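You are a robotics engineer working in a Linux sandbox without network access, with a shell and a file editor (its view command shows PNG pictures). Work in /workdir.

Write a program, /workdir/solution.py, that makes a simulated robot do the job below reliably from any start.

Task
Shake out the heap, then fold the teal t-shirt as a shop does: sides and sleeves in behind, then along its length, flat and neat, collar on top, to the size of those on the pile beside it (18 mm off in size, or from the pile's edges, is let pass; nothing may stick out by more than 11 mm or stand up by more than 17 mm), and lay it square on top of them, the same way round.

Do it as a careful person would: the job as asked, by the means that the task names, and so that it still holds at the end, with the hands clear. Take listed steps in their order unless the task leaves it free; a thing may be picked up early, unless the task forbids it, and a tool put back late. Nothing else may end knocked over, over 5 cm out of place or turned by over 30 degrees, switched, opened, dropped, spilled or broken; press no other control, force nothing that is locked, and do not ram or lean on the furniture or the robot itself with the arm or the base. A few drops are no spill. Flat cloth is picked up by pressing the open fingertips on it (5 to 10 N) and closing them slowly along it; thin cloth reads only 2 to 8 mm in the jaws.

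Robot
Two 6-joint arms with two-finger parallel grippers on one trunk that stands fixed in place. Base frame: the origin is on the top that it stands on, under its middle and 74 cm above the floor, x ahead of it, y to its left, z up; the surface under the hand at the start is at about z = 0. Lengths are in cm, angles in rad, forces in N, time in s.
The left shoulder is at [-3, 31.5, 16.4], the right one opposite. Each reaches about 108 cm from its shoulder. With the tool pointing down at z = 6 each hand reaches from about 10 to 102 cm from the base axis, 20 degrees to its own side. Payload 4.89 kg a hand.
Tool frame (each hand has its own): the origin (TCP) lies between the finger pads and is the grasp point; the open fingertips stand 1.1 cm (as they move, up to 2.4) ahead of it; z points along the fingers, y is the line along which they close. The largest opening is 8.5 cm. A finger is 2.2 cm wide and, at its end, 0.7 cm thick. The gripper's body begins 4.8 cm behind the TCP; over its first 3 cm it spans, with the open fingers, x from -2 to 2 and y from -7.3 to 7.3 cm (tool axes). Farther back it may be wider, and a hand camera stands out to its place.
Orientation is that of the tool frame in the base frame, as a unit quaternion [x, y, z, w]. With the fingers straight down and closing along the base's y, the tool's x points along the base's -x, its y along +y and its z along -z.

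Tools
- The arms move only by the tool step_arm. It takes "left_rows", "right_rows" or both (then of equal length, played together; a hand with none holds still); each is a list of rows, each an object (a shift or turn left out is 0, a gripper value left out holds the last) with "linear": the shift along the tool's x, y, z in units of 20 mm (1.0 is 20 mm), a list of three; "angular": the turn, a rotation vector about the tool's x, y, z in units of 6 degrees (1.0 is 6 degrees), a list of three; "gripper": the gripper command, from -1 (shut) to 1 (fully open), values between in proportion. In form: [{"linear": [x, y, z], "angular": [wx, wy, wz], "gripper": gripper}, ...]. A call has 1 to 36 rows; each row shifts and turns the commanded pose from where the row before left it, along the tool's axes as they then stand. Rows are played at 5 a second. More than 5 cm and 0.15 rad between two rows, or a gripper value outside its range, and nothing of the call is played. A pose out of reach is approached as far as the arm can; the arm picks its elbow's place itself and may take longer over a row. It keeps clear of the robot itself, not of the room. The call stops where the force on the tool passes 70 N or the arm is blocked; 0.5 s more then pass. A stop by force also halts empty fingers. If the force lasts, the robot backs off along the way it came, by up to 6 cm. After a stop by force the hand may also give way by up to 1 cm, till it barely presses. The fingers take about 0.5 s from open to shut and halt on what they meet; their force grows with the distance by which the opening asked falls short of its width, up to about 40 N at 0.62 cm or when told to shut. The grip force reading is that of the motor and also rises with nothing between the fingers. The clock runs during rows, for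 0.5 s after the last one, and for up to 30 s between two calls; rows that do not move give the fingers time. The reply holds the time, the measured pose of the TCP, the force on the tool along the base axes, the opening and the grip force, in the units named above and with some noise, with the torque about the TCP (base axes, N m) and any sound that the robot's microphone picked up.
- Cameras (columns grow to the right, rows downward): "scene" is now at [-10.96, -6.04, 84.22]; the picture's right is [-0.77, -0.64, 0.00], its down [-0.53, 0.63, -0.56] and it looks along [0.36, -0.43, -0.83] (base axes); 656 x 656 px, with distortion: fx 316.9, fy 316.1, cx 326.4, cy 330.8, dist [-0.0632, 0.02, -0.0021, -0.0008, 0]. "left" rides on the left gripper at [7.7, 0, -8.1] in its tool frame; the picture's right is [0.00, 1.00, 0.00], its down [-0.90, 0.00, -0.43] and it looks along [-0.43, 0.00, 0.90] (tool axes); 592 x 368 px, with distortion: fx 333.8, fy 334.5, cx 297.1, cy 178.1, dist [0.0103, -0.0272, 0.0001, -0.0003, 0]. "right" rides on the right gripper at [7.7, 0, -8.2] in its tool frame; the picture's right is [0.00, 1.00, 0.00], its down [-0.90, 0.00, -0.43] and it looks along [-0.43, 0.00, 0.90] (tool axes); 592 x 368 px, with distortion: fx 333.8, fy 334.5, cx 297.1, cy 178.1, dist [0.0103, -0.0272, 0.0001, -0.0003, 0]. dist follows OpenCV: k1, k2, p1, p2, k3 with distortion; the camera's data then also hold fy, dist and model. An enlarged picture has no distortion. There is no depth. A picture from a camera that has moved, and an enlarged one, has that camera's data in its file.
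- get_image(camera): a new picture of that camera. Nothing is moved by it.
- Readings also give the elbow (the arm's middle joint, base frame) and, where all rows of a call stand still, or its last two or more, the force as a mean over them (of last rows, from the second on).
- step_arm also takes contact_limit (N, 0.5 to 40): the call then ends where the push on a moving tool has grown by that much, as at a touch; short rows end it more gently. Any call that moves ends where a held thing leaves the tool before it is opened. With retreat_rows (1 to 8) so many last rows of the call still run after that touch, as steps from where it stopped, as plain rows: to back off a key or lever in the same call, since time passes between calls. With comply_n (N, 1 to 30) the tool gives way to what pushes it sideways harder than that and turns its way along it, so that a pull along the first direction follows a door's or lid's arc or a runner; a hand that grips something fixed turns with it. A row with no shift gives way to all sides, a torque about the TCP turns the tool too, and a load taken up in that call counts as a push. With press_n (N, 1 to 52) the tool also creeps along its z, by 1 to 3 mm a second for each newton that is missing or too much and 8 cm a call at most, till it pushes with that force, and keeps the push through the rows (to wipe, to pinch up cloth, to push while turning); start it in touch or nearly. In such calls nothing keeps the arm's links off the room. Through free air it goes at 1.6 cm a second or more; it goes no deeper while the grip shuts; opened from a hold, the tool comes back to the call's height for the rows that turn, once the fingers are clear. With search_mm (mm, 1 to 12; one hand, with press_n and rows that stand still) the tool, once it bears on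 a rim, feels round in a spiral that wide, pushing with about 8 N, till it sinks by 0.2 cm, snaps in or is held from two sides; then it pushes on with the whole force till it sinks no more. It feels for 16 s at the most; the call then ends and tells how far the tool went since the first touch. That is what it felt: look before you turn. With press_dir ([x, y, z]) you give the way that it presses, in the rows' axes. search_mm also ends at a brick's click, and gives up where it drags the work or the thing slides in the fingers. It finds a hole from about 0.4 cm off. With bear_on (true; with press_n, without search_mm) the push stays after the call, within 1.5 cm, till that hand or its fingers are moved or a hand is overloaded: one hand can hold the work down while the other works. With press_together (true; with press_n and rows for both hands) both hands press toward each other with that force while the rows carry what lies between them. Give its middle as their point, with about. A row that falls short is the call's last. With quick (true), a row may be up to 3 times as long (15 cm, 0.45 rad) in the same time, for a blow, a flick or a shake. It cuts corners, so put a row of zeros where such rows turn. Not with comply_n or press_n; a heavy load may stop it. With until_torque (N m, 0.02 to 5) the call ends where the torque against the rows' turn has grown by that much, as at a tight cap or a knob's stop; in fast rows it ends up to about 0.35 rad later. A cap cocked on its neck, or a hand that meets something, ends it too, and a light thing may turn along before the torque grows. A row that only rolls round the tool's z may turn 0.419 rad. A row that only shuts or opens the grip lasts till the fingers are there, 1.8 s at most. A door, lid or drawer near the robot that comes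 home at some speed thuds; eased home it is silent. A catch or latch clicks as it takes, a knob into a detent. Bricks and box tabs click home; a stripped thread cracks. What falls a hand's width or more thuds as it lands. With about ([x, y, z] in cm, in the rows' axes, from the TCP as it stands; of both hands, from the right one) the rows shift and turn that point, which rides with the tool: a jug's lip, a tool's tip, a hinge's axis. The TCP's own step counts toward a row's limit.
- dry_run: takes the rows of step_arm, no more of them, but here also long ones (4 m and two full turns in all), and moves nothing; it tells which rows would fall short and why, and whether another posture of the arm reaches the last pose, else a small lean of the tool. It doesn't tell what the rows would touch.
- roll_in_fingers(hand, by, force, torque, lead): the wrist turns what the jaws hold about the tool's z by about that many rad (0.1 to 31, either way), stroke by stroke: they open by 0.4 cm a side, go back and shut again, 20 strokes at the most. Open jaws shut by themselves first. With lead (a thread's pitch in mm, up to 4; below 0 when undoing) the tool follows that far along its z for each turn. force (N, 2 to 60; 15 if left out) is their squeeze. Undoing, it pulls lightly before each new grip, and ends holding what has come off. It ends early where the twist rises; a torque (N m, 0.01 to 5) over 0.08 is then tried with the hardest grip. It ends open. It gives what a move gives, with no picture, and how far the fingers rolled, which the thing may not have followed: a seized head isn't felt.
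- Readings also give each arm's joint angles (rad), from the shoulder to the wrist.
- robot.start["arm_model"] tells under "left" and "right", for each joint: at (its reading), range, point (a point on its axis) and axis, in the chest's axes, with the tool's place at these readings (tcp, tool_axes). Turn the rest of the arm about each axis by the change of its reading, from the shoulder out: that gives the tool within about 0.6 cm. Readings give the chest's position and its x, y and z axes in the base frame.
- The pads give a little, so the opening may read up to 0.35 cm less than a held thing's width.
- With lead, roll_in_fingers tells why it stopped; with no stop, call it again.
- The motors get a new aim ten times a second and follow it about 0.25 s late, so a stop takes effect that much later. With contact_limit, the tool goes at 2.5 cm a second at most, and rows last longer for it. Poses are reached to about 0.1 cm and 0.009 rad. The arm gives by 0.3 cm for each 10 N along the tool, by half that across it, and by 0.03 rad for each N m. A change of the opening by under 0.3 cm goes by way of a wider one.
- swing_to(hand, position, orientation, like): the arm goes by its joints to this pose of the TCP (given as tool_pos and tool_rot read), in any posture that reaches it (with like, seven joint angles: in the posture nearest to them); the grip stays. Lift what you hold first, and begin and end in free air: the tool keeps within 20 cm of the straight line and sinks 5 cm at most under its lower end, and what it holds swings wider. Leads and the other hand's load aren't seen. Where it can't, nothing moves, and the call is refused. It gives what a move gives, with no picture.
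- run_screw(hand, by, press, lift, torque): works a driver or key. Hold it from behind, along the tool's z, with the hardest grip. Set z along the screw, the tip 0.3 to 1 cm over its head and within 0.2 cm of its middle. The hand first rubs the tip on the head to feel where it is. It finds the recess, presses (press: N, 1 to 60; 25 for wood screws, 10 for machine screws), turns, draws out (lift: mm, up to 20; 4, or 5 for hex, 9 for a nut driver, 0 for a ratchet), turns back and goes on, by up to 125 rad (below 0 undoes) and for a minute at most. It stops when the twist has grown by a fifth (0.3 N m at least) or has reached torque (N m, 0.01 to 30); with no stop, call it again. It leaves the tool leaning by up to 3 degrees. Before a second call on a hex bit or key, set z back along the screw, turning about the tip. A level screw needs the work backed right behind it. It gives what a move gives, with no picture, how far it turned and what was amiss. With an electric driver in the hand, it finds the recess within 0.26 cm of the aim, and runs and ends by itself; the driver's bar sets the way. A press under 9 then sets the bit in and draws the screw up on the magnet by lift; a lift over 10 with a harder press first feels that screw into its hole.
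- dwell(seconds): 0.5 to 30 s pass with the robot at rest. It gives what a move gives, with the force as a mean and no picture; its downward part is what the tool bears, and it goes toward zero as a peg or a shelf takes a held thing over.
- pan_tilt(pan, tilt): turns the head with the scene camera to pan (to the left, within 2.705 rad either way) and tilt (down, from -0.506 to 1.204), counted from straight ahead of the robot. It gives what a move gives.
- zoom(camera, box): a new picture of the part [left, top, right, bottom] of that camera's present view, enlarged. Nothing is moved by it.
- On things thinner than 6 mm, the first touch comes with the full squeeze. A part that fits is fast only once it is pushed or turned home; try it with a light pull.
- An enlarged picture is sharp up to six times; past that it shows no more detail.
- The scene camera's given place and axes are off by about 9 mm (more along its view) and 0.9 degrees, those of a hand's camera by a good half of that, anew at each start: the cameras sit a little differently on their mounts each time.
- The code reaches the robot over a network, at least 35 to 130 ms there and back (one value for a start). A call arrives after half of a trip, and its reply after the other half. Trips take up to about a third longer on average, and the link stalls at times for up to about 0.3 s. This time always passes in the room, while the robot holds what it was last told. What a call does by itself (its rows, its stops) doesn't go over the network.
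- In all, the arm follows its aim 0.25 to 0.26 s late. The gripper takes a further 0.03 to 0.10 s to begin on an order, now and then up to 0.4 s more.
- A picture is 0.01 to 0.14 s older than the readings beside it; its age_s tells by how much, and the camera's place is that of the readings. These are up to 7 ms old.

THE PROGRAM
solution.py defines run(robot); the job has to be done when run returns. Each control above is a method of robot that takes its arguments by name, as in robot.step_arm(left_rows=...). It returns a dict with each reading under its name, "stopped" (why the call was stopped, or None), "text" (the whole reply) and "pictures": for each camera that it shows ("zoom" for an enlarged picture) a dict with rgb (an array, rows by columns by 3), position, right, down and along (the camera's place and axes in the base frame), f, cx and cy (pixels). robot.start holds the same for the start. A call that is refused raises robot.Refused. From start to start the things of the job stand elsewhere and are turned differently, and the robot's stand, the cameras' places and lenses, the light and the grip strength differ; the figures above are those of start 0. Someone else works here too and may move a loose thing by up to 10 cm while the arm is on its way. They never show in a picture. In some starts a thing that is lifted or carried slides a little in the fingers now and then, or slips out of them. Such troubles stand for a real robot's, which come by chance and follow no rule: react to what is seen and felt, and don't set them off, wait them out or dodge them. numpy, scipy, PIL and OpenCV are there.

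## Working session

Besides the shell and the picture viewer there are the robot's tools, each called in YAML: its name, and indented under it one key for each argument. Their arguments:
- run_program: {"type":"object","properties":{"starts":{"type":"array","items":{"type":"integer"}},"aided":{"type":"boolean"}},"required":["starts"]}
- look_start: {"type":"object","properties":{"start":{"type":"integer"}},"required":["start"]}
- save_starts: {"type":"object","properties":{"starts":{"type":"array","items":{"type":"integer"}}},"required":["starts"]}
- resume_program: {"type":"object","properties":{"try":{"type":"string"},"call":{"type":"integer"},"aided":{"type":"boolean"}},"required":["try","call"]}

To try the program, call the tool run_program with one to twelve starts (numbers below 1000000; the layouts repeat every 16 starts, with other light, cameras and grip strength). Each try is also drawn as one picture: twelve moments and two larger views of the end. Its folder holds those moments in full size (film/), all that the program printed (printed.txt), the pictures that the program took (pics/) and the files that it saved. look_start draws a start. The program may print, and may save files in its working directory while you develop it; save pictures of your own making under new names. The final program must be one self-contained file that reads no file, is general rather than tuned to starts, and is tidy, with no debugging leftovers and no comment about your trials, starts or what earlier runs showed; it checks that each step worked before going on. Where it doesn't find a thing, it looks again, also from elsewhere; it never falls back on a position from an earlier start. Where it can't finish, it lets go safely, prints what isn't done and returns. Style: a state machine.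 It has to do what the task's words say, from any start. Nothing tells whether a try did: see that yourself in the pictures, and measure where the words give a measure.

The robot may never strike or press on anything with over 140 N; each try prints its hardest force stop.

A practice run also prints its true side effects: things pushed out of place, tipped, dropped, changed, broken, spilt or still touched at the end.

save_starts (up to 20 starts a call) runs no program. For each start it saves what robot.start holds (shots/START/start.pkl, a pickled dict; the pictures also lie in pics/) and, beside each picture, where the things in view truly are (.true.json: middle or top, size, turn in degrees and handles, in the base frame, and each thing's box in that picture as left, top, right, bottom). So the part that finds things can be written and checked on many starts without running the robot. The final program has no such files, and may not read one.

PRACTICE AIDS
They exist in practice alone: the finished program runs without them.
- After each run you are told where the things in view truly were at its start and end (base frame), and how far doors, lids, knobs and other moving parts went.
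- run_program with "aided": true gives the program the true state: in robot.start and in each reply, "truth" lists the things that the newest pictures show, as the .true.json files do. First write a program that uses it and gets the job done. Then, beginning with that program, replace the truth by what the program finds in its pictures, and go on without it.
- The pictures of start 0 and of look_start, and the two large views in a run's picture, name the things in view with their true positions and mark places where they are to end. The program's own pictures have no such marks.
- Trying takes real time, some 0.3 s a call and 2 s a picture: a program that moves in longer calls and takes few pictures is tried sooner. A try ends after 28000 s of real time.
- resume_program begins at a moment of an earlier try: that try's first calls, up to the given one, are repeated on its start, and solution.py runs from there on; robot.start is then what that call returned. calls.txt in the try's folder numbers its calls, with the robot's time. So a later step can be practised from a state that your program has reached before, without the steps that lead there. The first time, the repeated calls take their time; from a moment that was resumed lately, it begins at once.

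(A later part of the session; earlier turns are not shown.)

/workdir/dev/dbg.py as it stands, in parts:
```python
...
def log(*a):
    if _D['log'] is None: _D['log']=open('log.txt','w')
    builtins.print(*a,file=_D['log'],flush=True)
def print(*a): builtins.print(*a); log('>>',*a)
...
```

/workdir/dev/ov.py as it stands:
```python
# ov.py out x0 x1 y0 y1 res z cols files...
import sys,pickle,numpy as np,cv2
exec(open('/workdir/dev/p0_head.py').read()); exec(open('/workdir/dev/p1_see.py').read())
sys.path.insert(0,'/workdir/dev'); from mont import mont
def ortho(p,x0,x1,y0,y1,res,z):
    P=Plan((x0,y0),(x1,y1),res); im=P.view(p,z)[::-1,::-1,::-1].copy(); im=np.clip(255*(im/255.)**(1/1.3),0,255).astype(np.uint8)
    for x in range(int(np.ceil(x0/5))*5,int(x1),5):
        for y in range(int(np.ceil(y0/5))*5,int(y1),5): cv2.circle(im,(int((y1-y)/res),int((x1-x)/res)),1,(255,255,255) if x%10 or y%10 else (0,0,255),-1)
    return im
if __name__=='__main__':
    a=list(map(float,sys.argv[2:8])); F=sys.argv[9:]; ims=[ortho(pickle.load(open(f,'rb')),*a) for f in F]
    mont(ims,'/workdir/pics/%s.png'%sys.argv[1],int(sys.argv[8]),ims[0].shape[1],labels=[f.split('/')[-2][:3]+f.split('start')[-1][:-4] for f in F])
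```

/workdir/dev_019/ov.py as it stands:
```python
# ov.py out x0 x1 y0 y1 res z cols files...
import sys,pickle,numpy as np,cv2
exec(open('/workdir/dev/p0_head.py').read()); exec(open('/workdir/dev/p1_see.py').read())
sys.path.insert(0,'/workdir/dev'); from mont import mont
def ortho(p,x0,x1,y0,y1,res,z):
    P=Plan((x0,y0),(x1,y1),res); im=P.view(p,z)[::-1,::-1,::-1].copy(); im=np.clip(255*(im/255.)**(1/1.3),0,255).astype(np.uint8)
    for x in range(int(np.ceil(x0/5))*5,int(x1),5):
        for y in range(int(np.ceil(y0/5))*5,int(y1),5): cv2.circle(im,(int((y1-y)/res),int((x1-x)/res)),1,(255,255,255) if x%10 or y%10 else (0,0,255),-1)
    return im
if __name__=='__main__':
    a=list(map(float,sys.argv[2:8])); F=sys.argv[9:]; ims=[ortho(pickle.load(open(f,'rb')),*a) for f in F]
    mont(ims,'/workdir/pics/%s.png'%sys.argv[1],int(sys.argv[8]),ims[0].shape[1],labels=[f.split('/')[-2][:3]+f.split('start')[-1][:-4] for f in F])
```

run_program:
  starts: [32,33,34,35,36,39,40,41,42,43,45,46]
  aided: true

```text
start 32: the program ran to its end; ended at 350 s after 201 calls; force stops 0; side effects: none; picture: runs/021_start32/film.png
truly, at the start (base frame, cm): teal t-shirt middle [39.0, -39.5, 3.5]; folded orange t-shirt middle [20.7, -65.1, 3.1], turned -93.0 degrees; folded grey t-shirt middle [21.6, -66.2, 1.0], turned -95.0 degrees
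truly, at the end (base frame, cm): teal t-shirt middle [34.6, -0.3, 0.4]
0 s: survey
  table ends at x 72.8 and y -88.8
  pile: 21.9 x 24.8 at (19.8, -65.0) heading -2, bulge 0.3
8 s: pick_up
20 s: shake_out
28 s: take_far_corner
35 s: shake_out
43 s: take_far_corner
47 s: spread
62 s: inspect
  misfit flat 2.67, folded once 0.12
69 s: spread
86 s: inspect
  misfit flat 2.39, folded once 0.12
92 s: spread
111 s: change_hands
118 s: spread
138 s: inspect
  misfit flat 0.45, folded once 0.26
138 s: fold_first_side
  first fold 0.1 from its line, slope 0.002, bulge 0.2
154 s: fold_second_side
  setback: the shirt is not where it was laid
164 s: recover
168 s: inspect
  misfit flat 3.32, folded once 0.38
175 s: spread
193 s: inspect
  misfit flat 2.22, folded once 0.42
200 s: spread
217 s: inspect
  misfit flat 1.11, folded once 0.21
223 s: spread
241 s: inspect
  misfit flat 2.23, folded once 0.77
248 s: shake_out
256 s: take_far_corner
260 s: spread
276 s: inspect
  misfit flat 2.56, folded once 0.04
282 s: spread
298 s: inspect
  misfit flat 2.38, folded once 0.11
305 s: spread
324 s: change_hands
329 s: spread
346 s: inspect
346 s: give_up
Not done: the shirt is not folded and on the pile.

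start 33: the program ran to its end; ended at 319 s after 183 calls; force stops 0; side effects: none; picture: runs/021_start33/film.png
truly, at the start (base frame, cm): teal t-shirt middle [31.0, -33.6, 3.5]; folded orange t-shirt middle [19.2, -62.9, 3.1], turned -81.0 degrees; folded grey t-shirt middle [20.6, -62.9, 1.0], turned -84.0 degrees
truly, at the end (base frame, cm): teal t-shirt middle [36.1, 1.2, 1.1]
0 s: survey
  table ends at x 67.6 and y -84.8
  pile: 21.1 x 23.5 at (19.3, -63.0) heading 7, bulge 0.3
9 s: pick_up
21 s: shake_out
29 s: take_far_corner
36 s: shake_out
44 s: take_far_corner
50 s: spread
66 s: inspect
  misfit flat 3.55, folded once 0.23
72 s: spread
90 s: inspect
  misfit flat 2.67, folded once 1.09
97 s: shake_out
105 s: take_far_corner
110 s: spread
127 s: inspect
  misfit flat 2.58, folded once 0.34
133 s: spread
150 s: inspect
  misfit flat 2.24, folded once 0.09
156 s: spread
175 s: change_hands
180 s: spread
199 s: inspect
  misfit flat 0.31, folded once 0.18
199 s: fold_first_side
  first fold 0.1 from its line, slope -0.009, bulge 0.1
217 s: fold_second_side
  setback: the shirt is not where it was laid
226 s: recover
231 s: inspect
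  misfit flat 3.45, folded once 0.39
238 s: spread
256 s: inspect
  misfit flat 1.65, folded once 0.12
262 s: shake_out
269 s: take_far_corner
274 s: spread
291 s: inspect
  misfit flat 3.59, folded once 0.19
297 s: spread
316 s: change_hands
316 s: inspect
316 s: give_up
Not done: the shirt is not folded and on the pile.

start 34: the program ran to its end; ended at 321 s after 176 calls; force stops 0; side effects: none; picture: runs/021_start34/film.png
truly, at the start (base frame, cm): teal t-shirt middle [36.0, -33.5, 3.5]; folded orange t-shirt middle [17.8, -66.0, 3.1], turned -76.0 degrees; folded grey t-shirt middle [19.2, -65.8, 1.0], turned -79.0 degrees
truly, at the end (base frame, cm): teal t-shirt middle [35.0, 0.3, 0.4]
0 s: survey
  table ends at x 72.6 and y -86.2
  pile: 21.6 x 24.1 at (17.9, -66.3) heading 14, bulge 0.3
8 s: pick_up
19 s: shake_out
26 s: take_far_corner
35 s: shake_out
42 s: take_far_corner
47 s: spread
62 s: inspect
  misfit flat 2.39, folded once 0.13
69 s: spread
88 s: change_hands
93 s: spread
110 s: inspect
  misfit flat 0.51, folded once 0.25
117 s: spread
136 s: inspect
  misfit flat 0.30, folded once 0.18
144 s: spread
164 s: inspect
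  misfit flat 0.54, folded once 0.31
172 s: spread
189 s: inspect
  misfit flat 0.24, folded once 0.14
196 s: spread
214 s: inspect
  misfit flat 0.47, folded once 0.26
222 s: spread
239 s: inspect
  misfit flat 0.33, folded once 0.18
247 s: spread
264 s: inspect
  misfit flat 0.55, folded once 0.33
272 s: spread
292 s: inspect
  misfit flat 0.42, folded once 0.24
299 s: spread
318 s: inspect
318 s: give_up
Not done: the shirt is not folded and on the pile.

start 35: the program ran to its end; ended at 336 s after 206 calls; force stops 1, the hardest at 70 N; side effects: tee pile was pushed out of place; planet tee is still touched; picture: runs/021_start35/film.png
truly, at the start (base frame, cm): teal t-shirt middle [33.9, -27.8, 3.5]
truly, at the end (base frame, cm): teal t-shirt middle [12.0, -55.7, 4.8]
0 s: survey
  table ends at x 72.1 and y -79.8
  pile: 21.3 x 24.1 at (22.7, -63.8) heading -5, bulge 0.3
8 s: pick_up
19 s: shake_out
27 s: take_far_corner
36 s: shake_out
43 s: take_far_corner
48 s: spread
63 s: inspect
  misfit flat 3.28, folded once 0.21
71 s: spread
89 s: inspect
  misfit flat 0.45, folded once 0.21
97 s: spread
115 s: inspect
  misfit flat 0.14, folded once 0.08
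122 s: spread
141 s: inspect
  misfit flat 1.16, folded once 0.32
147 s: shake_out
154 s: take_far_corner
159 s: spread
175 s: inspect
  misfit flat 2.48, folded once 0.26
182 s: spread
199 s: inspect
  misfit flat 2.00, folded once 0.05
206 s: spread
224 s: inspect
  misfit flat 0.35, folded once 0.15
224 s: fold_first_side
  first fold 0.5 from its line, slope -0.007, bulge 0.7
240 s: fold_second_side
  strip: 21.2 x 49.1 at (36.4, -0.6) heading -179, bulge 1.2
255 s: fold_length
  folded shirt: 22.1 x 24.8 at (24.0, -0.6) heading -175, bulge 0.5
271 s: fetch_pile
  pile: 21.3 x 24.1 at (22.7, -64.0) heading -5, bulge 0.3
  pile: 21.1 x 24.0 at (38.4, -25.7) heading -1, bulge 0.4
291 s: stack
  folded shirt: 22.1 x 24.8 at (24.0, -0.6) heading -175, bulge 0.5
308 s: check_stack
  on the pile: 21.2 x 26.5 at (35.1, -26.9) heading 8, bulge 0.6
  6.0 from the pile's edges
  setback: the shirt does not lie square on the pile
314 s: recover
317 s: inspect
317 s: give_up
  pile: 17.3 x 15.4 at (43.1, -27.9) heading 29, bulge 3.3
Not done: the shirt is not folded and on the pile.

start 36: the program ran to its end; ended at 315 s after 177 calls; force stops 0; side effects: none; picture: runs/021_start36/film.png
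truly, at the start (base frame, cm): teal t-shirt middle [32.7, -47.1, 3.5]
truly, at the end (base frame, cm): teal t-shirt middle [37.7, 1.1, 0.5]
0 s: survey
  table ends at x 67.1 and y -92.8
  pile: 21.1 x 23.9 at (6.0, -75.2) heading -9, bulge 0.4
11 s: pick_up
23 s: shake_out
31 s: take_far_corner
38 s: shake_out
46 s: take_far_corner
50 s: spread
66 s: inspect
  misfit flat 3.28, folded once 0.28
72 s: spread
90 s: inspect
  misfit flat 0.68, folded once 0.25
97 s: spread
114 s: inspect
  misfit flat 2.20, folded once 0.86
121 s: spread
138 s: inspect
  misfit flat 0.38, folded once 0.14
138 s: fold_first_side
  first fold -0.8 from its line, slope -0.024, bulge 0.2
154 s: fold_second_side
  setback: the shirt is not where it was laid
163 s: recover
168 s: inspect
  misfit flat 3.30, folded once 0.40
174 s: shake_out
182 s: take_far_corner
187 s: spread
204 s: inspect
  misfit flat 2.64, folded once 0.12
212 s: spread
231 s: inspect
  misfit flat 1.70, folded once 0.10
238 s: spread
258 s: change_hands
264 s: spread
283 s: inspect
  misfit flat 0.91, folded once 0.34
291 s: spread
311 s: inspect
311 s: give_up
Not done: the shirt is not folded and on the pile.

start 39: the program ran to its end; ended at 328 s after 203 calls; force stops 0; side effects: tee pile was pushed out of place; picture: runs/021_start39/film.png
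truly, at the start (base frame, cm): teal t-shirt middle [38.6, -37.8, 3.5]
truly, at the end (base frame, cm): teal t-shirt middle [33.4, -31.1, 5.9]; folded orange t-shirt middle [37.8, -27.0, 3.1], turned -91.0 degrees; folded grey t-shirt middle [38.7, -28.0, 1.0], turned -94.0 degrees
0 s: survey
  table ends at x 73.0 and y -91.0
  pile: 21.3 x 23.8 at (15.8, -69.0) heading 17, bulge 0.4
9 s: pick_up
21 s: shake_out
29 s: take_far_corner
36 s: shake_out
44 s: take_far_corner
48 s: spread
64 s: inspect
  misfit flat 3.01, folded once 0.22
71 s: spread
87 s: inspect
  misfit flat 0.77, folded once 0.41
94 s: spread
111 s: inspect
  misfit flat 2.34, folded once 0.10
118 s: spread
135 s: inspect
  misfit flat 0.47, folded once 0.24
143 s: spread
160 s: inspect
  misfit flat 0.51, folded once 0.27
168 s: spread
185 s: inspect
  misfit flat 2.27, folded once 0.08
191 s: spread
209 s: inspect
  misfit flat 0.34, folded once 0.22
209 s: fold_first_side
  first fold 0.2 from its line, slope -0.026, bulge 0.1
226 s: fold_second_side
  strip: 20.6 x 48.7 at (38.0, -2.1) heading -179, bulge 0.6
242 s: fold_length
  folded shirt: 21.5 x 24.5 at (25.9, -2.4) heading -176, bulge 0.2
260 s: fetch_pile
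  pile: 21.2 x 23.8 at (15.7, -69.0) heading 17, bulge 0.3
  pile: 21.1 x 24.0 at (37.6, -27.2) heading -1, bulge 0.4
282 s: stack
  folded shirt: 21.5 x 24.5 at (25.9, -2.4) heading -176, bulge 0.2
302 s: check_stack
  on the pile: 21.6 x 29.1 at (34.6, -29.4) heading 9, bulge 0.5
  7.1 from the pile's edges
  setback: the shirt does not lie square on the pile
309 s: recover
312 s: inspect
312 s: give_up
  setback: the pile is nowhere to be seen
Not done: the shirt is not folded and on the pile.

start 40: the program ran to its end; ended at 322 s after 188 calls; force stops 0; side effects: none; picture: runs/021_start40/film.png
truly, at the start (base frame, cm): teal t-shirt middle [36.7, -42.7, 3.5]
truly, at the end (base frame, cm): teal t-shirt middle [46.9, 1.6, 0.7]
0 s: survey
  table ends at x 72.6 and y -92.0
  pile: 21.5 x 24.4 at (12.3, -66.0) heading -17, bulge 0.3
10 s: pick_up
20 s: shake_out
28 s: take_far_corner
36 s: shake_out
44 s: take_far_corner
49 s: spread
64 s: inspect
  misfit flat 2.38, folded once 0.15
73 s: spread
88 s: inspect
  misfit flat 2.03, folded once 0.09
96 s: spread
112 s: inspect
  misfit flat 0.33, folded once 0.14
112 s: fold_first_side
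  first fold 0.3 from its line, slope 0.039, bulge 0.6
129 s: fold_second_side
  strip: 20.7 x 50.4 at (39.4, -2.1) heading -175, bulge 1.9
  setback: the sides are not folded cleanly
144 s: recover
148 s: inspect
  misfit flat 3.34, folded once 0.37
155 s: spread
174 s: inspect
  misfit flat 1.36, folded once 0.17
180 s: shake_out
188 s: take_far_corner
193 s: spread
208 s: inspect
  misfit flat 2.79, folded once 0.12
215 s: spread
232 s: inspect
  misfit flat 0.92, folded once 0.43
240 s: spread
256 s: inspect
  misfit flat 2.02, folded once 0.09
264 s: spread
281 s: change_hands
281 s: inspect
  misfit flat 2.40, folded once 0.60
289 s: shake_out
298 s: take_far_corner
302 s: spread
318 s: inspect
318 s: give_up
Not done: the shirt is not folded and on the pile.

start 41: the program ran to its end; ended at 333 s after 207 calls; force stops 1, the hardest at 70 N; side effects: none; picture: runs/021_start41/film.png
truly, at the start (base frame, cm): teal t-shirt middle [33.8, -27.5, 3.5]; folded orange t-shirt middle [22.6, -64.8, 3.1], turned -85.0 degrees; folded grey t-shirt middle [24.0, -65.1, 1.0], turned -87.0 degrees
truly, at the end (base frame, cm): teal t-shirt middle [34.7, 13.3, 1.7]
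0 s: survey
  table ends at x 72.5 and y -80.8
  pile: 21.1 x 23.9 at (22.6, -64.3) heading 7, bulge 0.3
10 s: pick_up
23 s: shake_out
31 s: take_far_corner
38 s: shake_out
45 s: take_far_corner
51 s: spread
66 s: inspect
  misfit flat 2.87, folded once 1.12
74 s: shake_out
83 s: take_far_corner
87 s: spread
103 s: inspect
  misfit flat 2.11, folded once 0.18
111 s: spread
128 s: change_hands
128 s: inspect
  misfit flat 2.70, folded once 0.87
136 s: shake_out
144 s: take_far_corner
151 s: spread
167 s: inspect
  misfit flat 2.78, folded once 0.12
174 s: spread
190 s: inspect
  misfit flat 0.25, folded once 0.17
190 s: fold_first_side
  first fold -0.9 from its line, slope -0.009, bulge 0.2
207 s: fold_second_side
  strip: 19.9 x 49.2 at (35.3, -1.6) heading -179, bulge 0.8
222 s: fold_length
  folded shirt: 21.0 x 25.0 at (21.8, -1.5) heading -175, bulge 0.2
238 s: fetch_pile
  pile: 21.1 x 23.9 at (22.6, -64.3) heading 7, bulge 0.3
  pile: 21.0 x 24.0 at (37.7, -27.2) heading -1, bulge 0.4
257 s: stack
  folded shirt: 21.0 x 25.0 at (21.8, -1.5) heading -175, bulge 0.2
274 s: check_stack
  on the pile: 18.7 x 32.0 at (32.0, -24.6) heading -7, bulge 1.4
  10.6 from the pile's edges
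  setback: the shirt does not lie square on the pile
281 s: recover
284 s: inspect
284 s: pick_up
294 s: shake_out
305 s: clear_table
  pile: 20.9 x 24.0 at (37.7, -26.5) heading -1, bulge 0.3
  pile: 21.1 x 23.9 at (43.0, -63.5) heading -1, bulge 0.3
317 s: inspect
317 s: give_up
  pile: 21.1 x 23.9 at (43.0, -63.6) heading -2, bulge 0.2
Not done: the shirt is not folded and on the pile.

start 42: the program ran to its end; ended at 342 s after 190 calls; force stops 0; side effects: none; picture: runs/021_start42/film.png
truly, at the start (base frame, cm): teal t-shirt middle [26.3, 2.7, 3.5]
truly, at the end (base frame, cm): teal t-shirt middle [34.5, 1.9, 1.0]
0 s: survey
  table ends at x 63.1 and y -52.0
  pile: 21.0 x 23.9 at (-1.8, -21.5) heading 4, bulge 0.4
8 s: clear_table
  pile: 20.8 x 23.8 at (39.7, -39.5) heading -0, bulge 0.4
21 s: pick_up
30 s: shake_out
37 s: take_far_corner
44 s: shake_out
52 s: take_far_corner
56 s: spread
73 s: inspect
  misfit flat 3.67, folded once 0.47
79 s: spread
97 s: inspect
  misfit flat 1.04, folded once 0.62
  setback: a hand did not get where it was sent
101 s: recover
  setback: a hand did not get where it was sent
103 s: recover
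107 s: inspect
  misfit flat 1.04, folded once 0.62
113 s: shake_out
122 s: take_far_corner
126 s: spread
142 s: inspect
  misfit flat 3.45, folded once 0.23
148 s: shake_out
156 s: take_far_corner
162 s: spread
177 s: inspect
  misfit flat 3.28, folded once 0.23
184 s: shake_out
192 s: take_far_corner
197 s: spread
214 s: inspect
  misfit flat 3.21, folded once 0.13
220 s: spread
238 s: inspect
  misfit flat 2.47, folded once 0.84
245 s: spread
264 s: change_hands
264 s: inspect
  misfit flat 2.65, folded once 1.12
270 s: shake_out
278 s: take_far_corner
283 s: spread
299 s: inspect
  misfit flat 3.00, folded once 0.11
305 s: spread
323 s: inspect
323 s: give_up
  pile: 20.8 x 23.8 at (39.4, -39.8) heading -2, bulge 0.4
Not done: the shirt is not folded and on the pile.

start 43: the program ran to its end; ended at 325 s after 185 calls; force stops 0; side effects: none; picture: runs/021_start43/film.png
truly, at the start (base frame, cm): teal t-shirt middle [26.0, -0.3, 3.5]
truly, at the end (base frame, cm): teal t-shirt middle [47.8, 2.6, 0.8]
0 s: survey
  table ends at x 62.4 and y -51.2
  pile: 21.0 x 24.1 at (1.1, -21.1) heading 13, bulge 0.3
7 s: clear_table
  pile: 20.8 x 23.7 at (38.9, -38.3) heading -0, bulge 0.3
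19 s: pick_up
30 s: shake_out
38 s: take_far_corner
45 s: shake_out
53 s: take_far_corner
58 s: spread
76 s: inspect
  misfit flat 3.71, folded once 0.41
82 s: shake_out
90 s: take_far_corner
94 s: spread
109 s: inspect
  misfit flat 3.35, folded once 0.25
116 s: spread
135 s: inspect
  misfit flat 0.96, folded once 0.44
142 s: spread
160 s: inspect
  misfit flat 2.57, folded once 0.12
167 s: spread
186 s: inspect
  misfit flat 0.40, folded once 0.23
186 s: fold_first_side
  first fold 0.6 from its line, slope -0.013, bulge 0.2
203 s: fold_second_side
  strip: 18.6 x 48.7 at (33.1, -2.3) heading -179, bulge 0.8
  setback: the sides are not folded cleanly
218 s: recover
221 s: inspect
  misfit flat 3.69, folded once 0.51
227 s: shake_out
234 s: take_far_corner
241 s: shake_out
249 s: take_far_corner
254 s: spread
271 s: inspect
  misfit flat 3.37, folded once 0.20
277 s: shake_out
285 s: take_far_corner
291 s: spread
308 s: inspect
308 s: give_up
  pile: 20.8 x 23.7 at (37.9, -39.5) heading -6, bulge 0.3
Not done: the shirt is not folded and on the pile.

start 45: the program ran to its end; ended at 373 s after 232 calls; force stops 1, the hardest at 70 N; side effects: tee pile was pushed out of place; tee pile was pushed out of place; planet tee is still touched; picture: runs/021_start45/film.png
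truly, at the start (base frame, cm): teal t-shirt middle [37.4, -28.4, 3.5]
truly, at the end (base frame, cm): teal t-shirt middle [17.2, -59.0, 4.9]; folded orange t-shirt middle [22.4, -58.1, 3.2], turned -99.0 degrees; folded grey t-shirt middle [31.0, -51.9, 1.0], turned -112.0 degrees
0 s: survey
  table ends at x 72.4 and y -80.2
  pile: 21.5 x 24.1 at (17.3, -60.6) heading 7, bulge 0.3
8 s: pick_up
19 s: shake_out
27 s: take_far_corner
34 s: shake_out
41 s: take_far_corner
46 s: spread
61 s: inspect
  misfit flat 2.38, folded once 0.08
68 s: spread
88 s: change_hands
93 s: spread
111 s: inspect
  misfit flat 0.42, folded once 0.19
111 s: fold_first_side
  first fold 0.2 from its line, slope 0.002, bulge 0.2
128 s: fold_second_side
  setback: the shirt is not where it was laid
137 s: recover
142 s: inspect
  misfit flat 3.32, folded once 0.38
149 s: spread
167 s: inspect
  misfit flat 1.89, folded once 0.18
173 s: shake_out
180 s: take_far_corner
185 s: spread
201 s: inspect
  misfit flat 2.82, folded once 0.14
208 s: spread
224 s: inspect
  misfit flat 2.15, folded once 0.16
231 s: spread
249 s: inspect
  misfit flat 0.20, folded once 0.15
249 s: fold_first_side
  first fold 0.2 from its line, slope 0.031, bulge 0.2
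265 s: fold_second_side
  strip: 21.1 x 48.2 at (37.7, -1.9) heading -177, bulge 0.5
280 s: fold_length
  folded shirt: 21.8 x 25.1 at (27.0, -2.6) heading -176, bulge 0.2
296 s: fetch_pile
  pile: 21.5 x 24.1 at (17.3, -60.6) heading 7, bulge 0.3
  pile: 21.2 x 24.2 at (37.5, -28.1) heading -1, bulge 0.3
316 s: stack
  folded shirt: 21.8 x 25.0 at (27.0, -2.6) heading -176, bulge 0.2
334 s: check_stack
  on the pile: 22.8 x 24.5 at (37.0, -27.6) heading -5, bulge 0.4
  2.2 from the pile's edges
  pile: 22.9 x 24.4 at (36.6, -60.1) heading -9, bulge 0.4
  pile: 21.9 x 24.4 at (20.9, -58.7) heading -12, bulge 0.5
359 s: finish
  setback: the pile is not back in its place
359 s: recover
363 s: return_pile
  pile: 22.1 x 24.5 at (20.8, -59.1) heading -14, bulge 0.2
  pile: 21.8 x 24.7 at (19.7, -59.2) heading -20, bulge 0.3
372 s: finish
Done: the folded shirt lies on the pile, and the pile is in its place.

start 46: the program ran to its end; ended at 319 s after 187 calls; force stops 0; side effects: none; picture: runs/021_start46/film.png
truly, at the start (base frame, cm): teal t-shirt middle [28.1, -35.8, 3.5]; folded orange t-shirt middle [16.3, -71.4, 3.1], turned -78.0 degrees; folded grey t-shirt middle [17.7, -71.3, 1.0], turned -80.0 degrees
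truly, at the end (base frame, cm): teal t-shirt middle [35.0, 0.6, 0.4]
0 s: survey
  table ends at x 72.5 and y -90.0
  pile: 21.4 x 23.9 at (16.2, -71.4) heading 12, bulge 0.3
8 s: pick_up
19 s: shake_out
27 s: take_far_corner
34 s: shake_out
41 s: take_far_corner
47 s: spread
62 s: inspect
  misfit flat 1.38, folded once 0.06
68 s: spread
87 s: change_hands
92 s: spread
110 s: inspect
  misfit flat 0.42, folded once 0.18
116 s: spread
131 s: inspect
  misfit flat 2.72, folded once 0.32
137 s: spread
154 s: inspect
  misfit flat 0.49, folded once 0.29
160 s: spread
177 s: inspect
  misfit flat 0.50, folded once 0.23
184 s: shake_out
192 s: take_far_corner
196 s: spread
211 s: inspect
  misfit flat 2.99, folded once 0.74
218 s: shake_out
225 s: take_far_corner
231 s: spread
247 s: inspect
  misfit flat 2.48, folded once 0.06
253 s: spread
268 s: inspect
  misfit flat 2.06, folded once 0.09
276 s: spread
293 s: change_hands
298 s: spread
316 s: inspect
316 s: give_up
Not done: the shirt is not folded and on the pile.
```

```bash
cd /workdir; cat > dev/seq.py <<'E'
import sys,re,glob
for d in sorted(glob.glob('/workdir/runs/%s_start*'%sys.argv[1])):
    out=[];pic=''
    for l in open(d+'/log.txt'):
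        m=re.match(r'   pic (\d+)_(inspect|overview)',l)
        if m: pic=m[1]
        m=re.match(r'  - spread (\w+) width (\S+) front (\w)',l)
        if m: out.append('%s%.0f%s'%(m[1][:3],float(m[2]),'F'*(m[3]=='T')))
        m=re.match(r'>>   misfit flat (\S+), folded once (\S+)',l)
        if m: out.append('[%s %s/%s]'%(pic,m[1],m[2]))
        m=re.match(r'>> (\d+) s: (shake_out|fold_first|recover|stack|change|give|fini)',l)
        if m: out.append(m[2][:5].upper())
    print(d[-2:] if d[-3]=='t' else d[-3:],' '.join(out))
E
python3 dev/seq.py 021
```

```text
32 SHAKE SHAKE cor57F [015 2.67/0.12] cuf53 [019 2.39/0.12] hem33F CHANG hem34 [027 0.45/0.26] FOLD_ RECOV [035 3.32/0.38] sid39F [039 2.22/0.42] hem30 [043 1.11/0.21] sid39 [047 2.23/0.77] SHAKE cor53F [052 2.56/0.04] cuf54 [056 2.38/0.11] hem34F CHANG hem34 GIVE
33 SHAKE SHAKE cor45F [015 3.55/0.23] sid39 [019 2.67/1.09] SHAKE cor53 [024 2.58/0.34] cuf51 [028 2.24/0.09] hem32F CHANG hem35 [036 0.31/0.18] FOLD_ RECOV [044 3.45/0.39] sid39F [048 1.65/0.12] SHAKE cor55F [053 3.59/0.19] hem32F CHANG GIVE
34 SHAKE SHAKE cor51 [015 2.39/0.13] hem34F CHANG hem36 [023 0.51/0.25] sid39 [027 0.30/0.18] hem34 [031 0.54/0.31] sid39 [035 0.24/0.14] hem35 [039 0.47/0.26] sid39 [043 0.33/0.18] hem34 [047 0.55/0.33] sid39 [051 0.42/0.24] hem34 GIVE
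35 SHAKE SHAKE cor53F [015 3.28/0.21] hem30 [019 0.45/0.21] sid39 [023 0.14/0.08] hem31 [027 1.16/0.32] SHAKE cor48 [032 2.48/0.26] cuf49 [036 2.00/0.05] hem34 [040 0.35/0.15] FOLD_ STACK RECOV GIVE
36 SHAKE SHAKE cor52F [016 3.28/0.28] sid39 [020 0.68/0.25] cuf53 [024 2.20/0.86] hem34 [028 0.38/0.14] FOLD_ RECOV [036 3.30/0.40] SHAKE cor51 [041 2.64/0.12] cuf50 [045 1.70/0.10] hem33F CHANG hem34 [053 0.91/0.34] sid39 GIVE
39 SHAKE SHAKE cor50F [016 3.01/0.22] sid39 [020 0.77/0.41] cuf51 [024 2.34/0.10] hem33 [028 0.47/0.24] sid39 [032 0.51/0.27] cuf52 [036 2.27/0.08] hem33 [040 0.34/0.22] FOLD_ STACK RECOV GIVE
40 SHAKE SHAKE cor52 [015 2.38/0.15] cuf51 [019 2.03/0.09] hem33 [023 0.33/0.14] FOLD_ RECOV [032 3.34/0.37] sid39 [036 1.36/0.17] SHAKE cor54 [041 2.79/0.12] sid39F [045 0.92/0.43] cuf51 [049 2.02/0.09] hem33F CHANG [054 2.40/0.60] SHAKE cor49 GIVE
41 SHAKE SHAKE cor44F [015 2.87/1.12] SHAKE cor48 [020 2.11/0.18] hem31F CHANG [025 2.70/0.87] SHAKE cor47 [030 2.78/0.12] hem33 [034 0.25/0.17] FOLD_ STACK RECOV SHAKE GIVE
42 SHAKE SHAKE cor51 [015 3.67/0.47] sid39 [019 1.04/0.62] RECOV RECOV [020 1.04/0.62] SHAKE cor54 [025 3.45/0.23] SHAKE cor53 [030 3.28/0.23] SHAKE cor51 [035 3.21/0.13] cuf52 [039 2.47/0.84] hem32F CHANG [044 2.65/1.12] SHAKE cor54F [049 3.00/0.11] sid40F GIVE
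43 SHAKE SHAKE cor49 [015 3.71/0.41] SHAKE cor54 [020 3.35/0.25] hem33 [024 0.96/0.44] cuf49 [028 2.57/0.12] hem34 [032 0.40/0.23] FOLD_ RECOV [041 3.69/0.51] SHAKE SHAKE cor44 [048 3.37/0.20] SHAKE cor54F GIVE
45 SHAKE SHAKE cor51 [015 2.38/0.08] hem33F CHANG hem35 [023 0.42/0.19] FOLD_ RECOV [031 3.32/0.38] sid39 [035 1.89/0.18] SHAKE cor56 [040 2.82/0.14] cuf47 [044 2.15/0.16] hem32 [048 0.20/0.15] FOLD_ STACK FINI RECOV FINI
46 SHAKE SHAKE cor53 [015 1.38/0.06] hem34F CHANG hem35 [023 0.42/0.18] cuf40 [027 2.72/0.32] hem34 [031 0.49/0.29] sid39 [035 0.50/0.23] SHAKE cor51 [040 2.99/0.74] SHAKE cor55F [045 2.48/0.06] cuf53 [049 2.06/0.09] hem33F CHANG hem35 GIVE
```

```bash
cd /workdir && R=runs/021_start; python3 dev/ov.py a 6 68 -31 31 0.165 0.5 4 ${R}32/027_inspect_s.pkl ${R}33/036_inspect_s.pkl ${R}34/023_inspect_s.pkl ${R}34/027_inspect_s.pkl ${R}34/031_inspect_s.pkl ${R}34/035_inspect_s.pkl ${R}35/019_inspect_s.pkl ${R}35/023_inspect_s.pkl ${R}35/027_inspect_s.pkl ${R}35/040_inspect_s.pkl ${R}36/028_inspect_s.pkl ${R}36/053_inspect_s.pkl ${R}39/028_inspect_s.pkl ${R}43/024_inspect_s.pkl ${R}46/023_inspect_s.pkl ${R}46/031_inspect_s.pkl; grep -h -- '- flat' runs/021_start*/log.txt | cut -c1-200
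```

```text
  - flat [34.77 -0.81] [-1.  0.] sides [17.16 17.17 17.43 16.85 17.33 17.32] hem [23.76 23.71] shoulders [22.26 22.03] sleeves [21.2 21.8]
  - flat [35.24 -0.23] [-1. -0.] sides [17.28 17.28 17.52 17.22 17.47 17.48] hem [23.5  24.01] shoulders [23.   22.49] sleeves [22.27 22.23]
  - flat [35.65 -0.23] [-1.    0.01] sides [17.07 17.16 16.99 17.7  17.12 17.03] hem [23.76 23.97] shoulders [23.07 22.72] sleeves [22.39 24.58]
  - flat [38.75 -0.33] [-1.   -0.01] sides [17.32 17.01 16.95 16.94 17.   17.06] hem [23.9  24.36] shoulders [23.06 22.95] sleeves [21.56 22.7 ]
  - flat [37.37 -1.53] [-1.   -0.05] sides [16.68 16.57 16.65 17.11 16.54 16.91] hem [23.81 23.76] shoulders [22.5  22.31] sleeves [24.4  24.64]
  - flat [38.97 -1.88] [-1.   -0.04] sides [16.63 16.79 16.81 17.47 17.25 17.03] hem [24.08 24.3 ] shoulders [23.75 23.22] sleeves [21.68 25.92]
  - flat [34.6  -2.16] [-1.   -0.04] sides [17.04 16.69 16.79 17.32 17.19 17.25] hem [24.   23.84] shoulders [23.45 22.04] sleeves [24.91 24.34]
  - flat [32.02 -1.09] [-1.    0.03] sides [17.26 17.05 16.82 17.06 17.04 17.01] hem [24.01 23.81] shoulders [22.03 22.53] sleeves [24.65 22.76]
  - flat [36.56 -0.17] [-1.   -0.01] sides [17.2  17.16 17.11 17.3  17.11 17.4 ] hem [24.1  23.78] shoulders [23.11 22.77] sleeves [20.76 20.51]
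  - flat [37.17 -1.87] [-1.   -0.01] sides [16.24 16.44 16.4  17.03 17.07 17.11] hem [23.76 23.9 ] shoulders [22.96 22.14] sleeves [25.81 25.44]
  - flat [38.46 -1.27] [-1.    0.07] sides [17.32 17.43 17.56 17.3  17.39 17.56] hem [24.18 23.92] shoulders [23.24 23.07] sleeves [21.16 20.21]
```

View /workdir/pics/a.png

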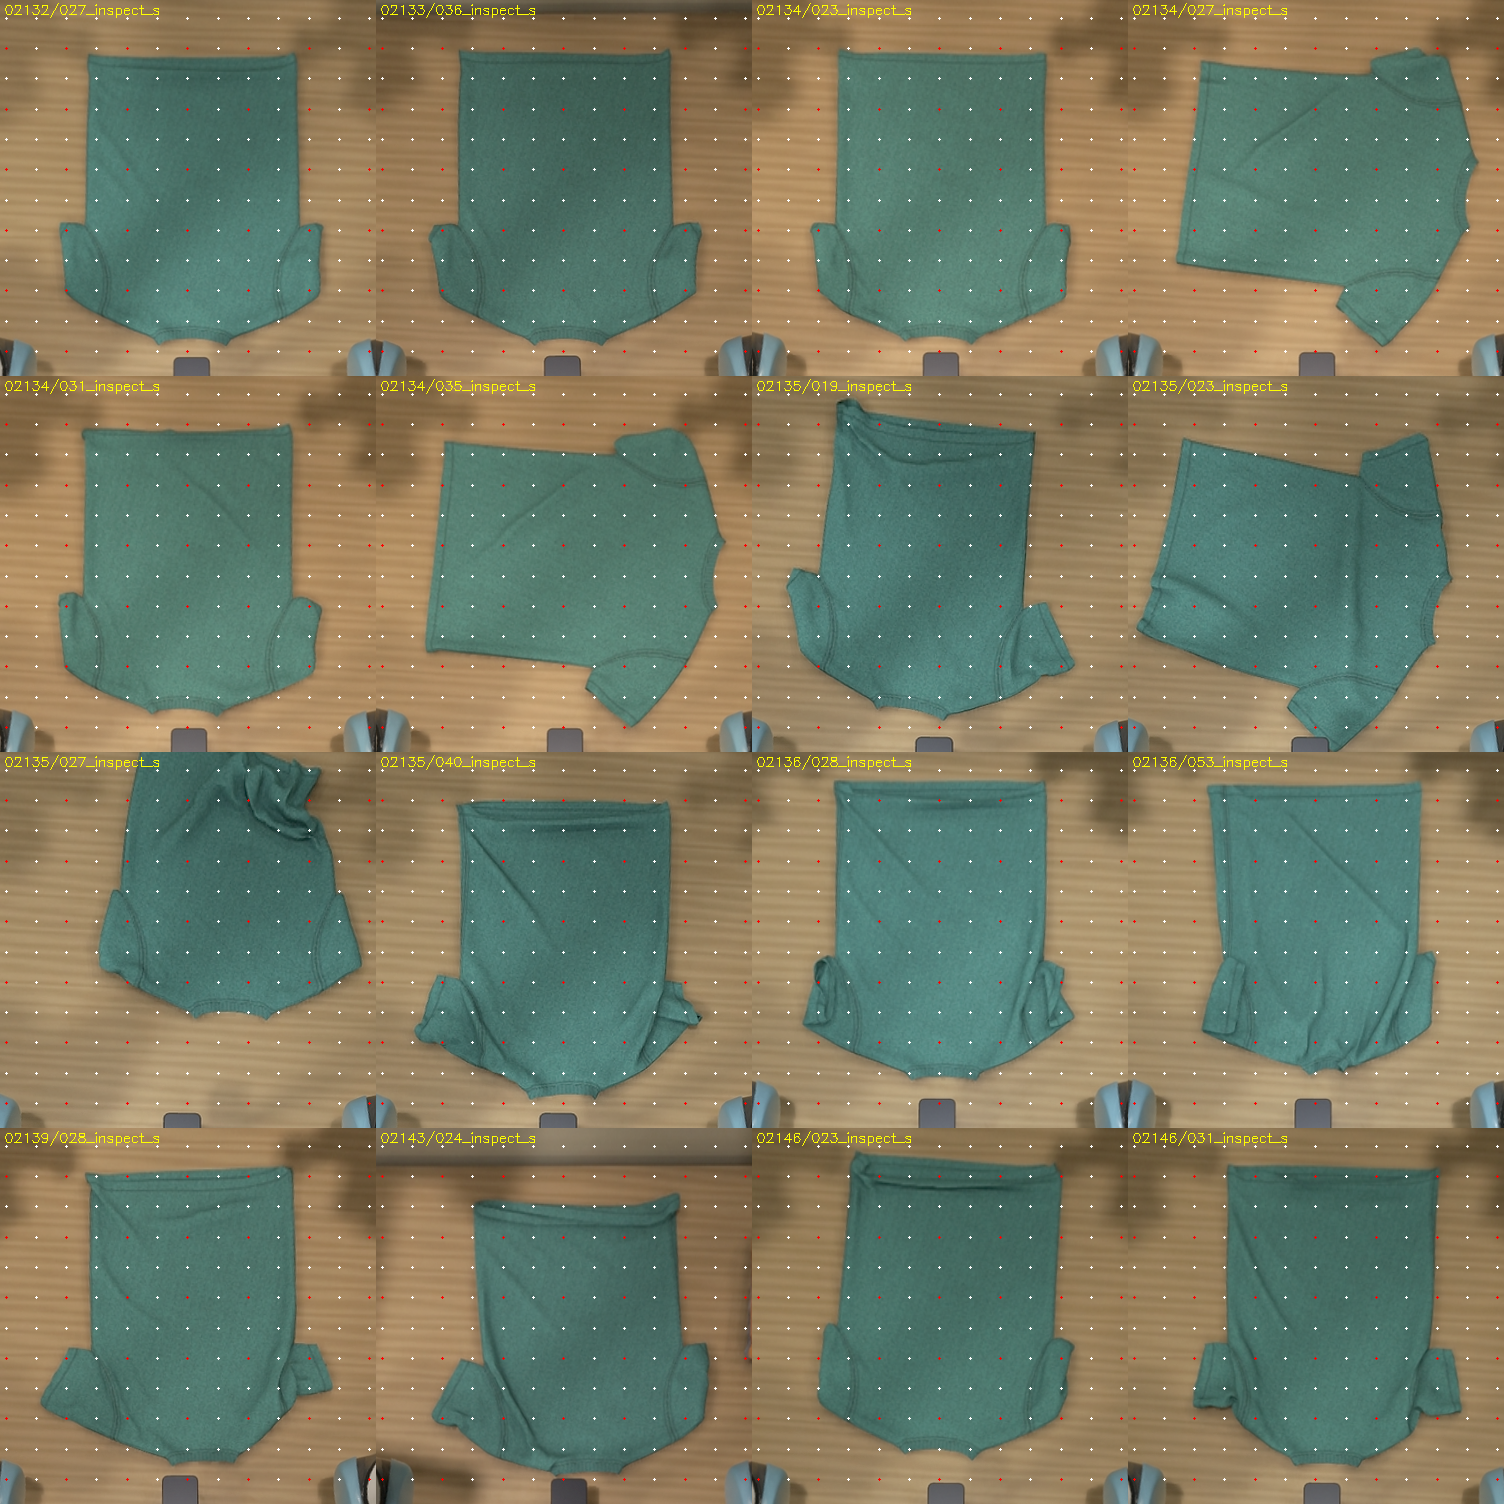

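```bash
cd /workdir && R=runs/021_start; ls ${R}33/*overview*jpg ${R}32/*overview*jpg ${R}45/*overview*jpg ${R}40/*overview*jpg| tr '\n' ' ' | sed 's/runs.021_start//g; s/_overview_s.jpg//g'; python3 dev/ov.py a 6 68 -31 31 0.165 0.5 4 ${R}33/058_overview_s.pkl ${R}40/054_inspect_s.pkl ${R}41/025_inspect_s.pkl ${R}42/044_inspect_s.pkl ${R}32/023_overview_s.pkl ${R}34/019_overview_s.pkl ${R}32/03[014]_overview_s.pkl ${R}45/030_overview_s.pkl ${R}40/0{26,27,30,31}_overview_s.pkl ${R}43/0{36,40}_overview_s.pkl
```

```text
32/010 32/012 32/023 32/030 32/031 32/034 32/049 32/060 33/010 33/012 33/021 33/032 33/039 33/040 33/043 33/050 33/057 40/010 40/012 40/026 40/027 40/030 40/031 40/038 40/053 40/056 45/010 45/012 45/019 45/026 45/027 45/030 45/037 45/051 45/052 45/055 45/056 45/061 45/065 Traceback (most recent call last):
  File "/workdir/dev/ov.py", line 11, in <module>
    a=list(map(float,sys.argv[2:8])); F=sys.argv[9:]; ims=[ortho(pickle.load(open(f,'rb')),*a) for f in F]
                                                                             ~~~~^^^^^^^^
FileNotFoundError: [Errno 2] No such file or directory: 'runs/021_start33/058_overview_s.pkl'
```

View /workdir/pics/a.png

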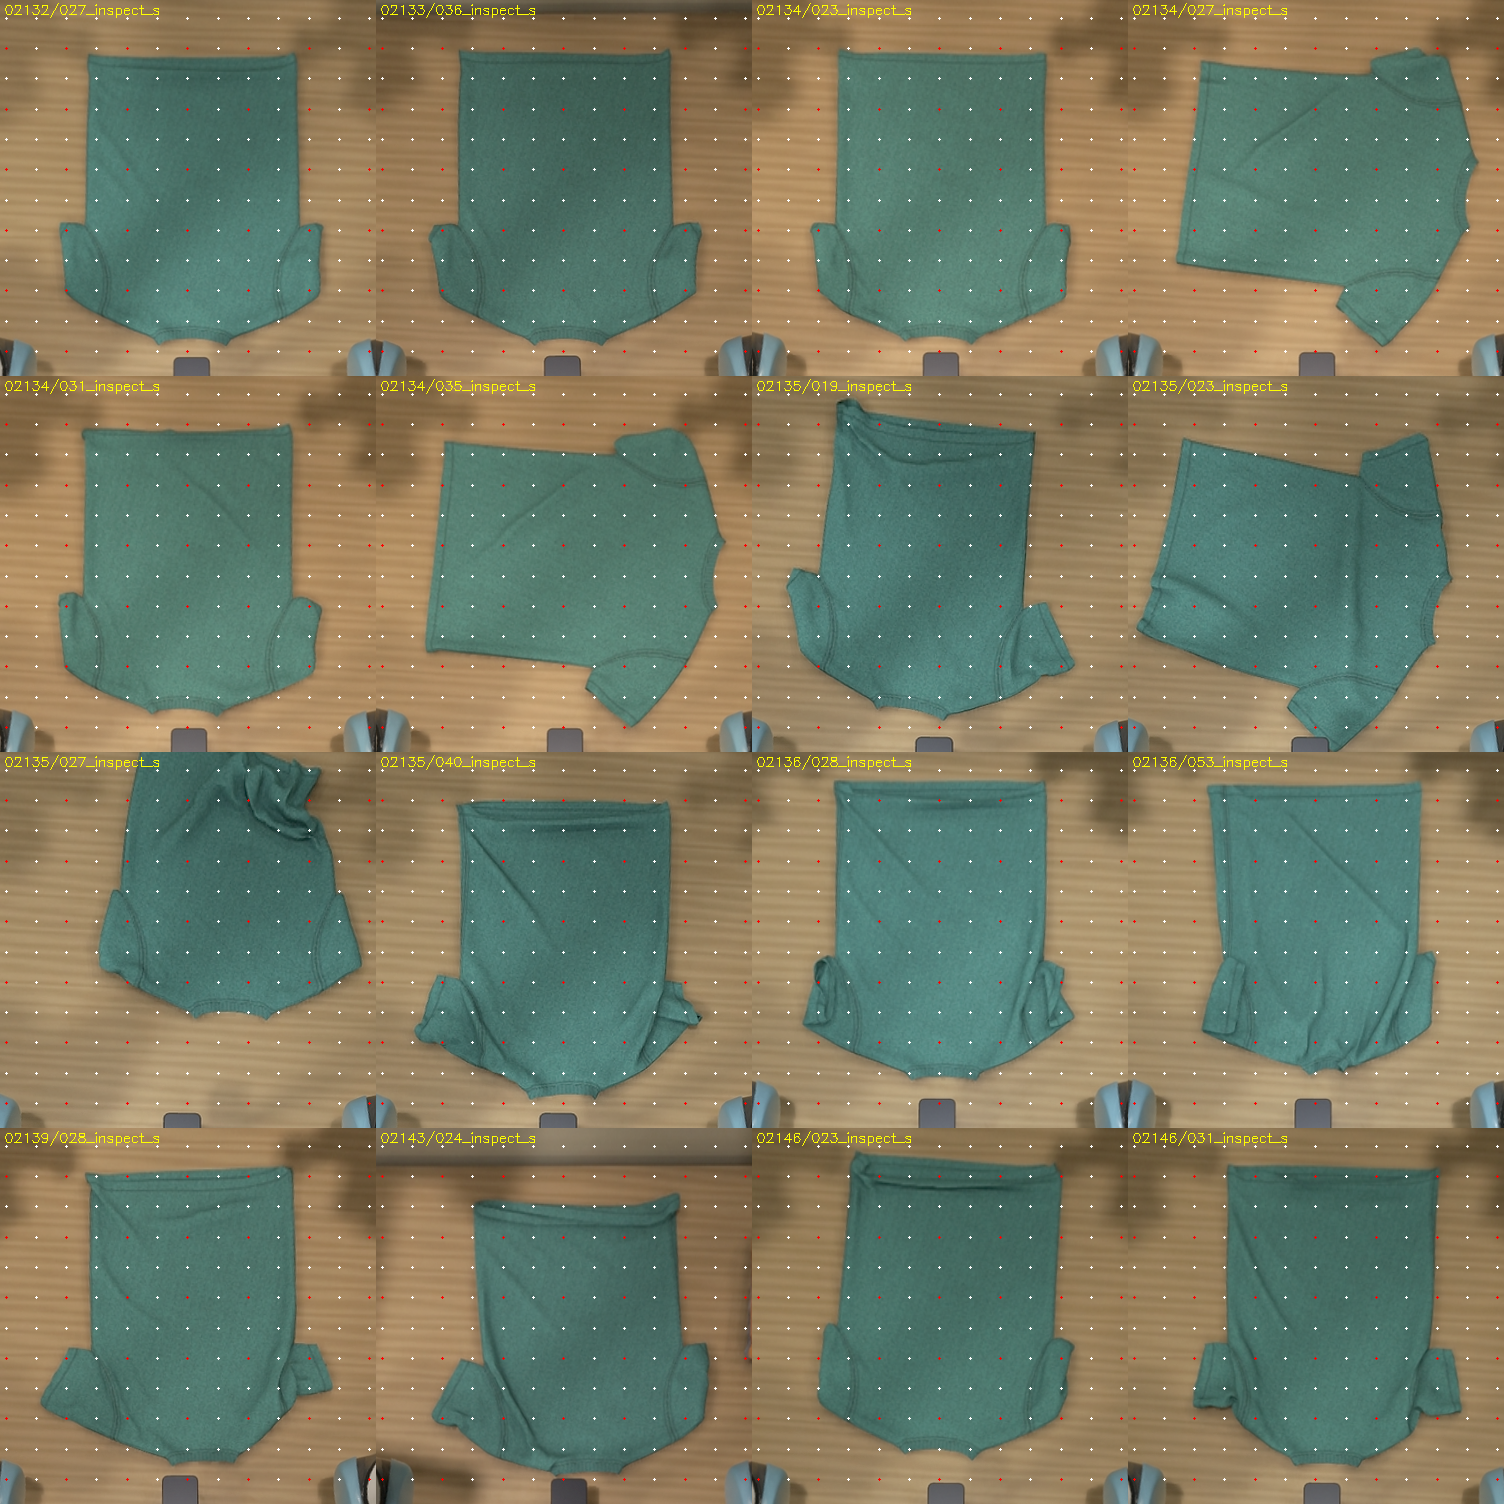

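```bash
cd /workdir && R=runs/021_start; python3 dev/ov.py b 6 68 -31 31 0.19 0.5 4 ${R}33/057_overview_s.pkl ${R}40/054_inspect_s.pkl ${R}41/025_inspect_s.pkl ${R}42/044_inspect_s.pkl ${R}32/023_overview_s.pkl ${R}34/019_overview_s.pkl ${R}32/03[014]_overview_s.pkl ${R}45/030_overview_s.pkl ${R}40/0{26,27,30,31}_overview_s.pkl ${R}43/0{36,40}_overview_s.pkl && echo ok
```

```text
ok
```

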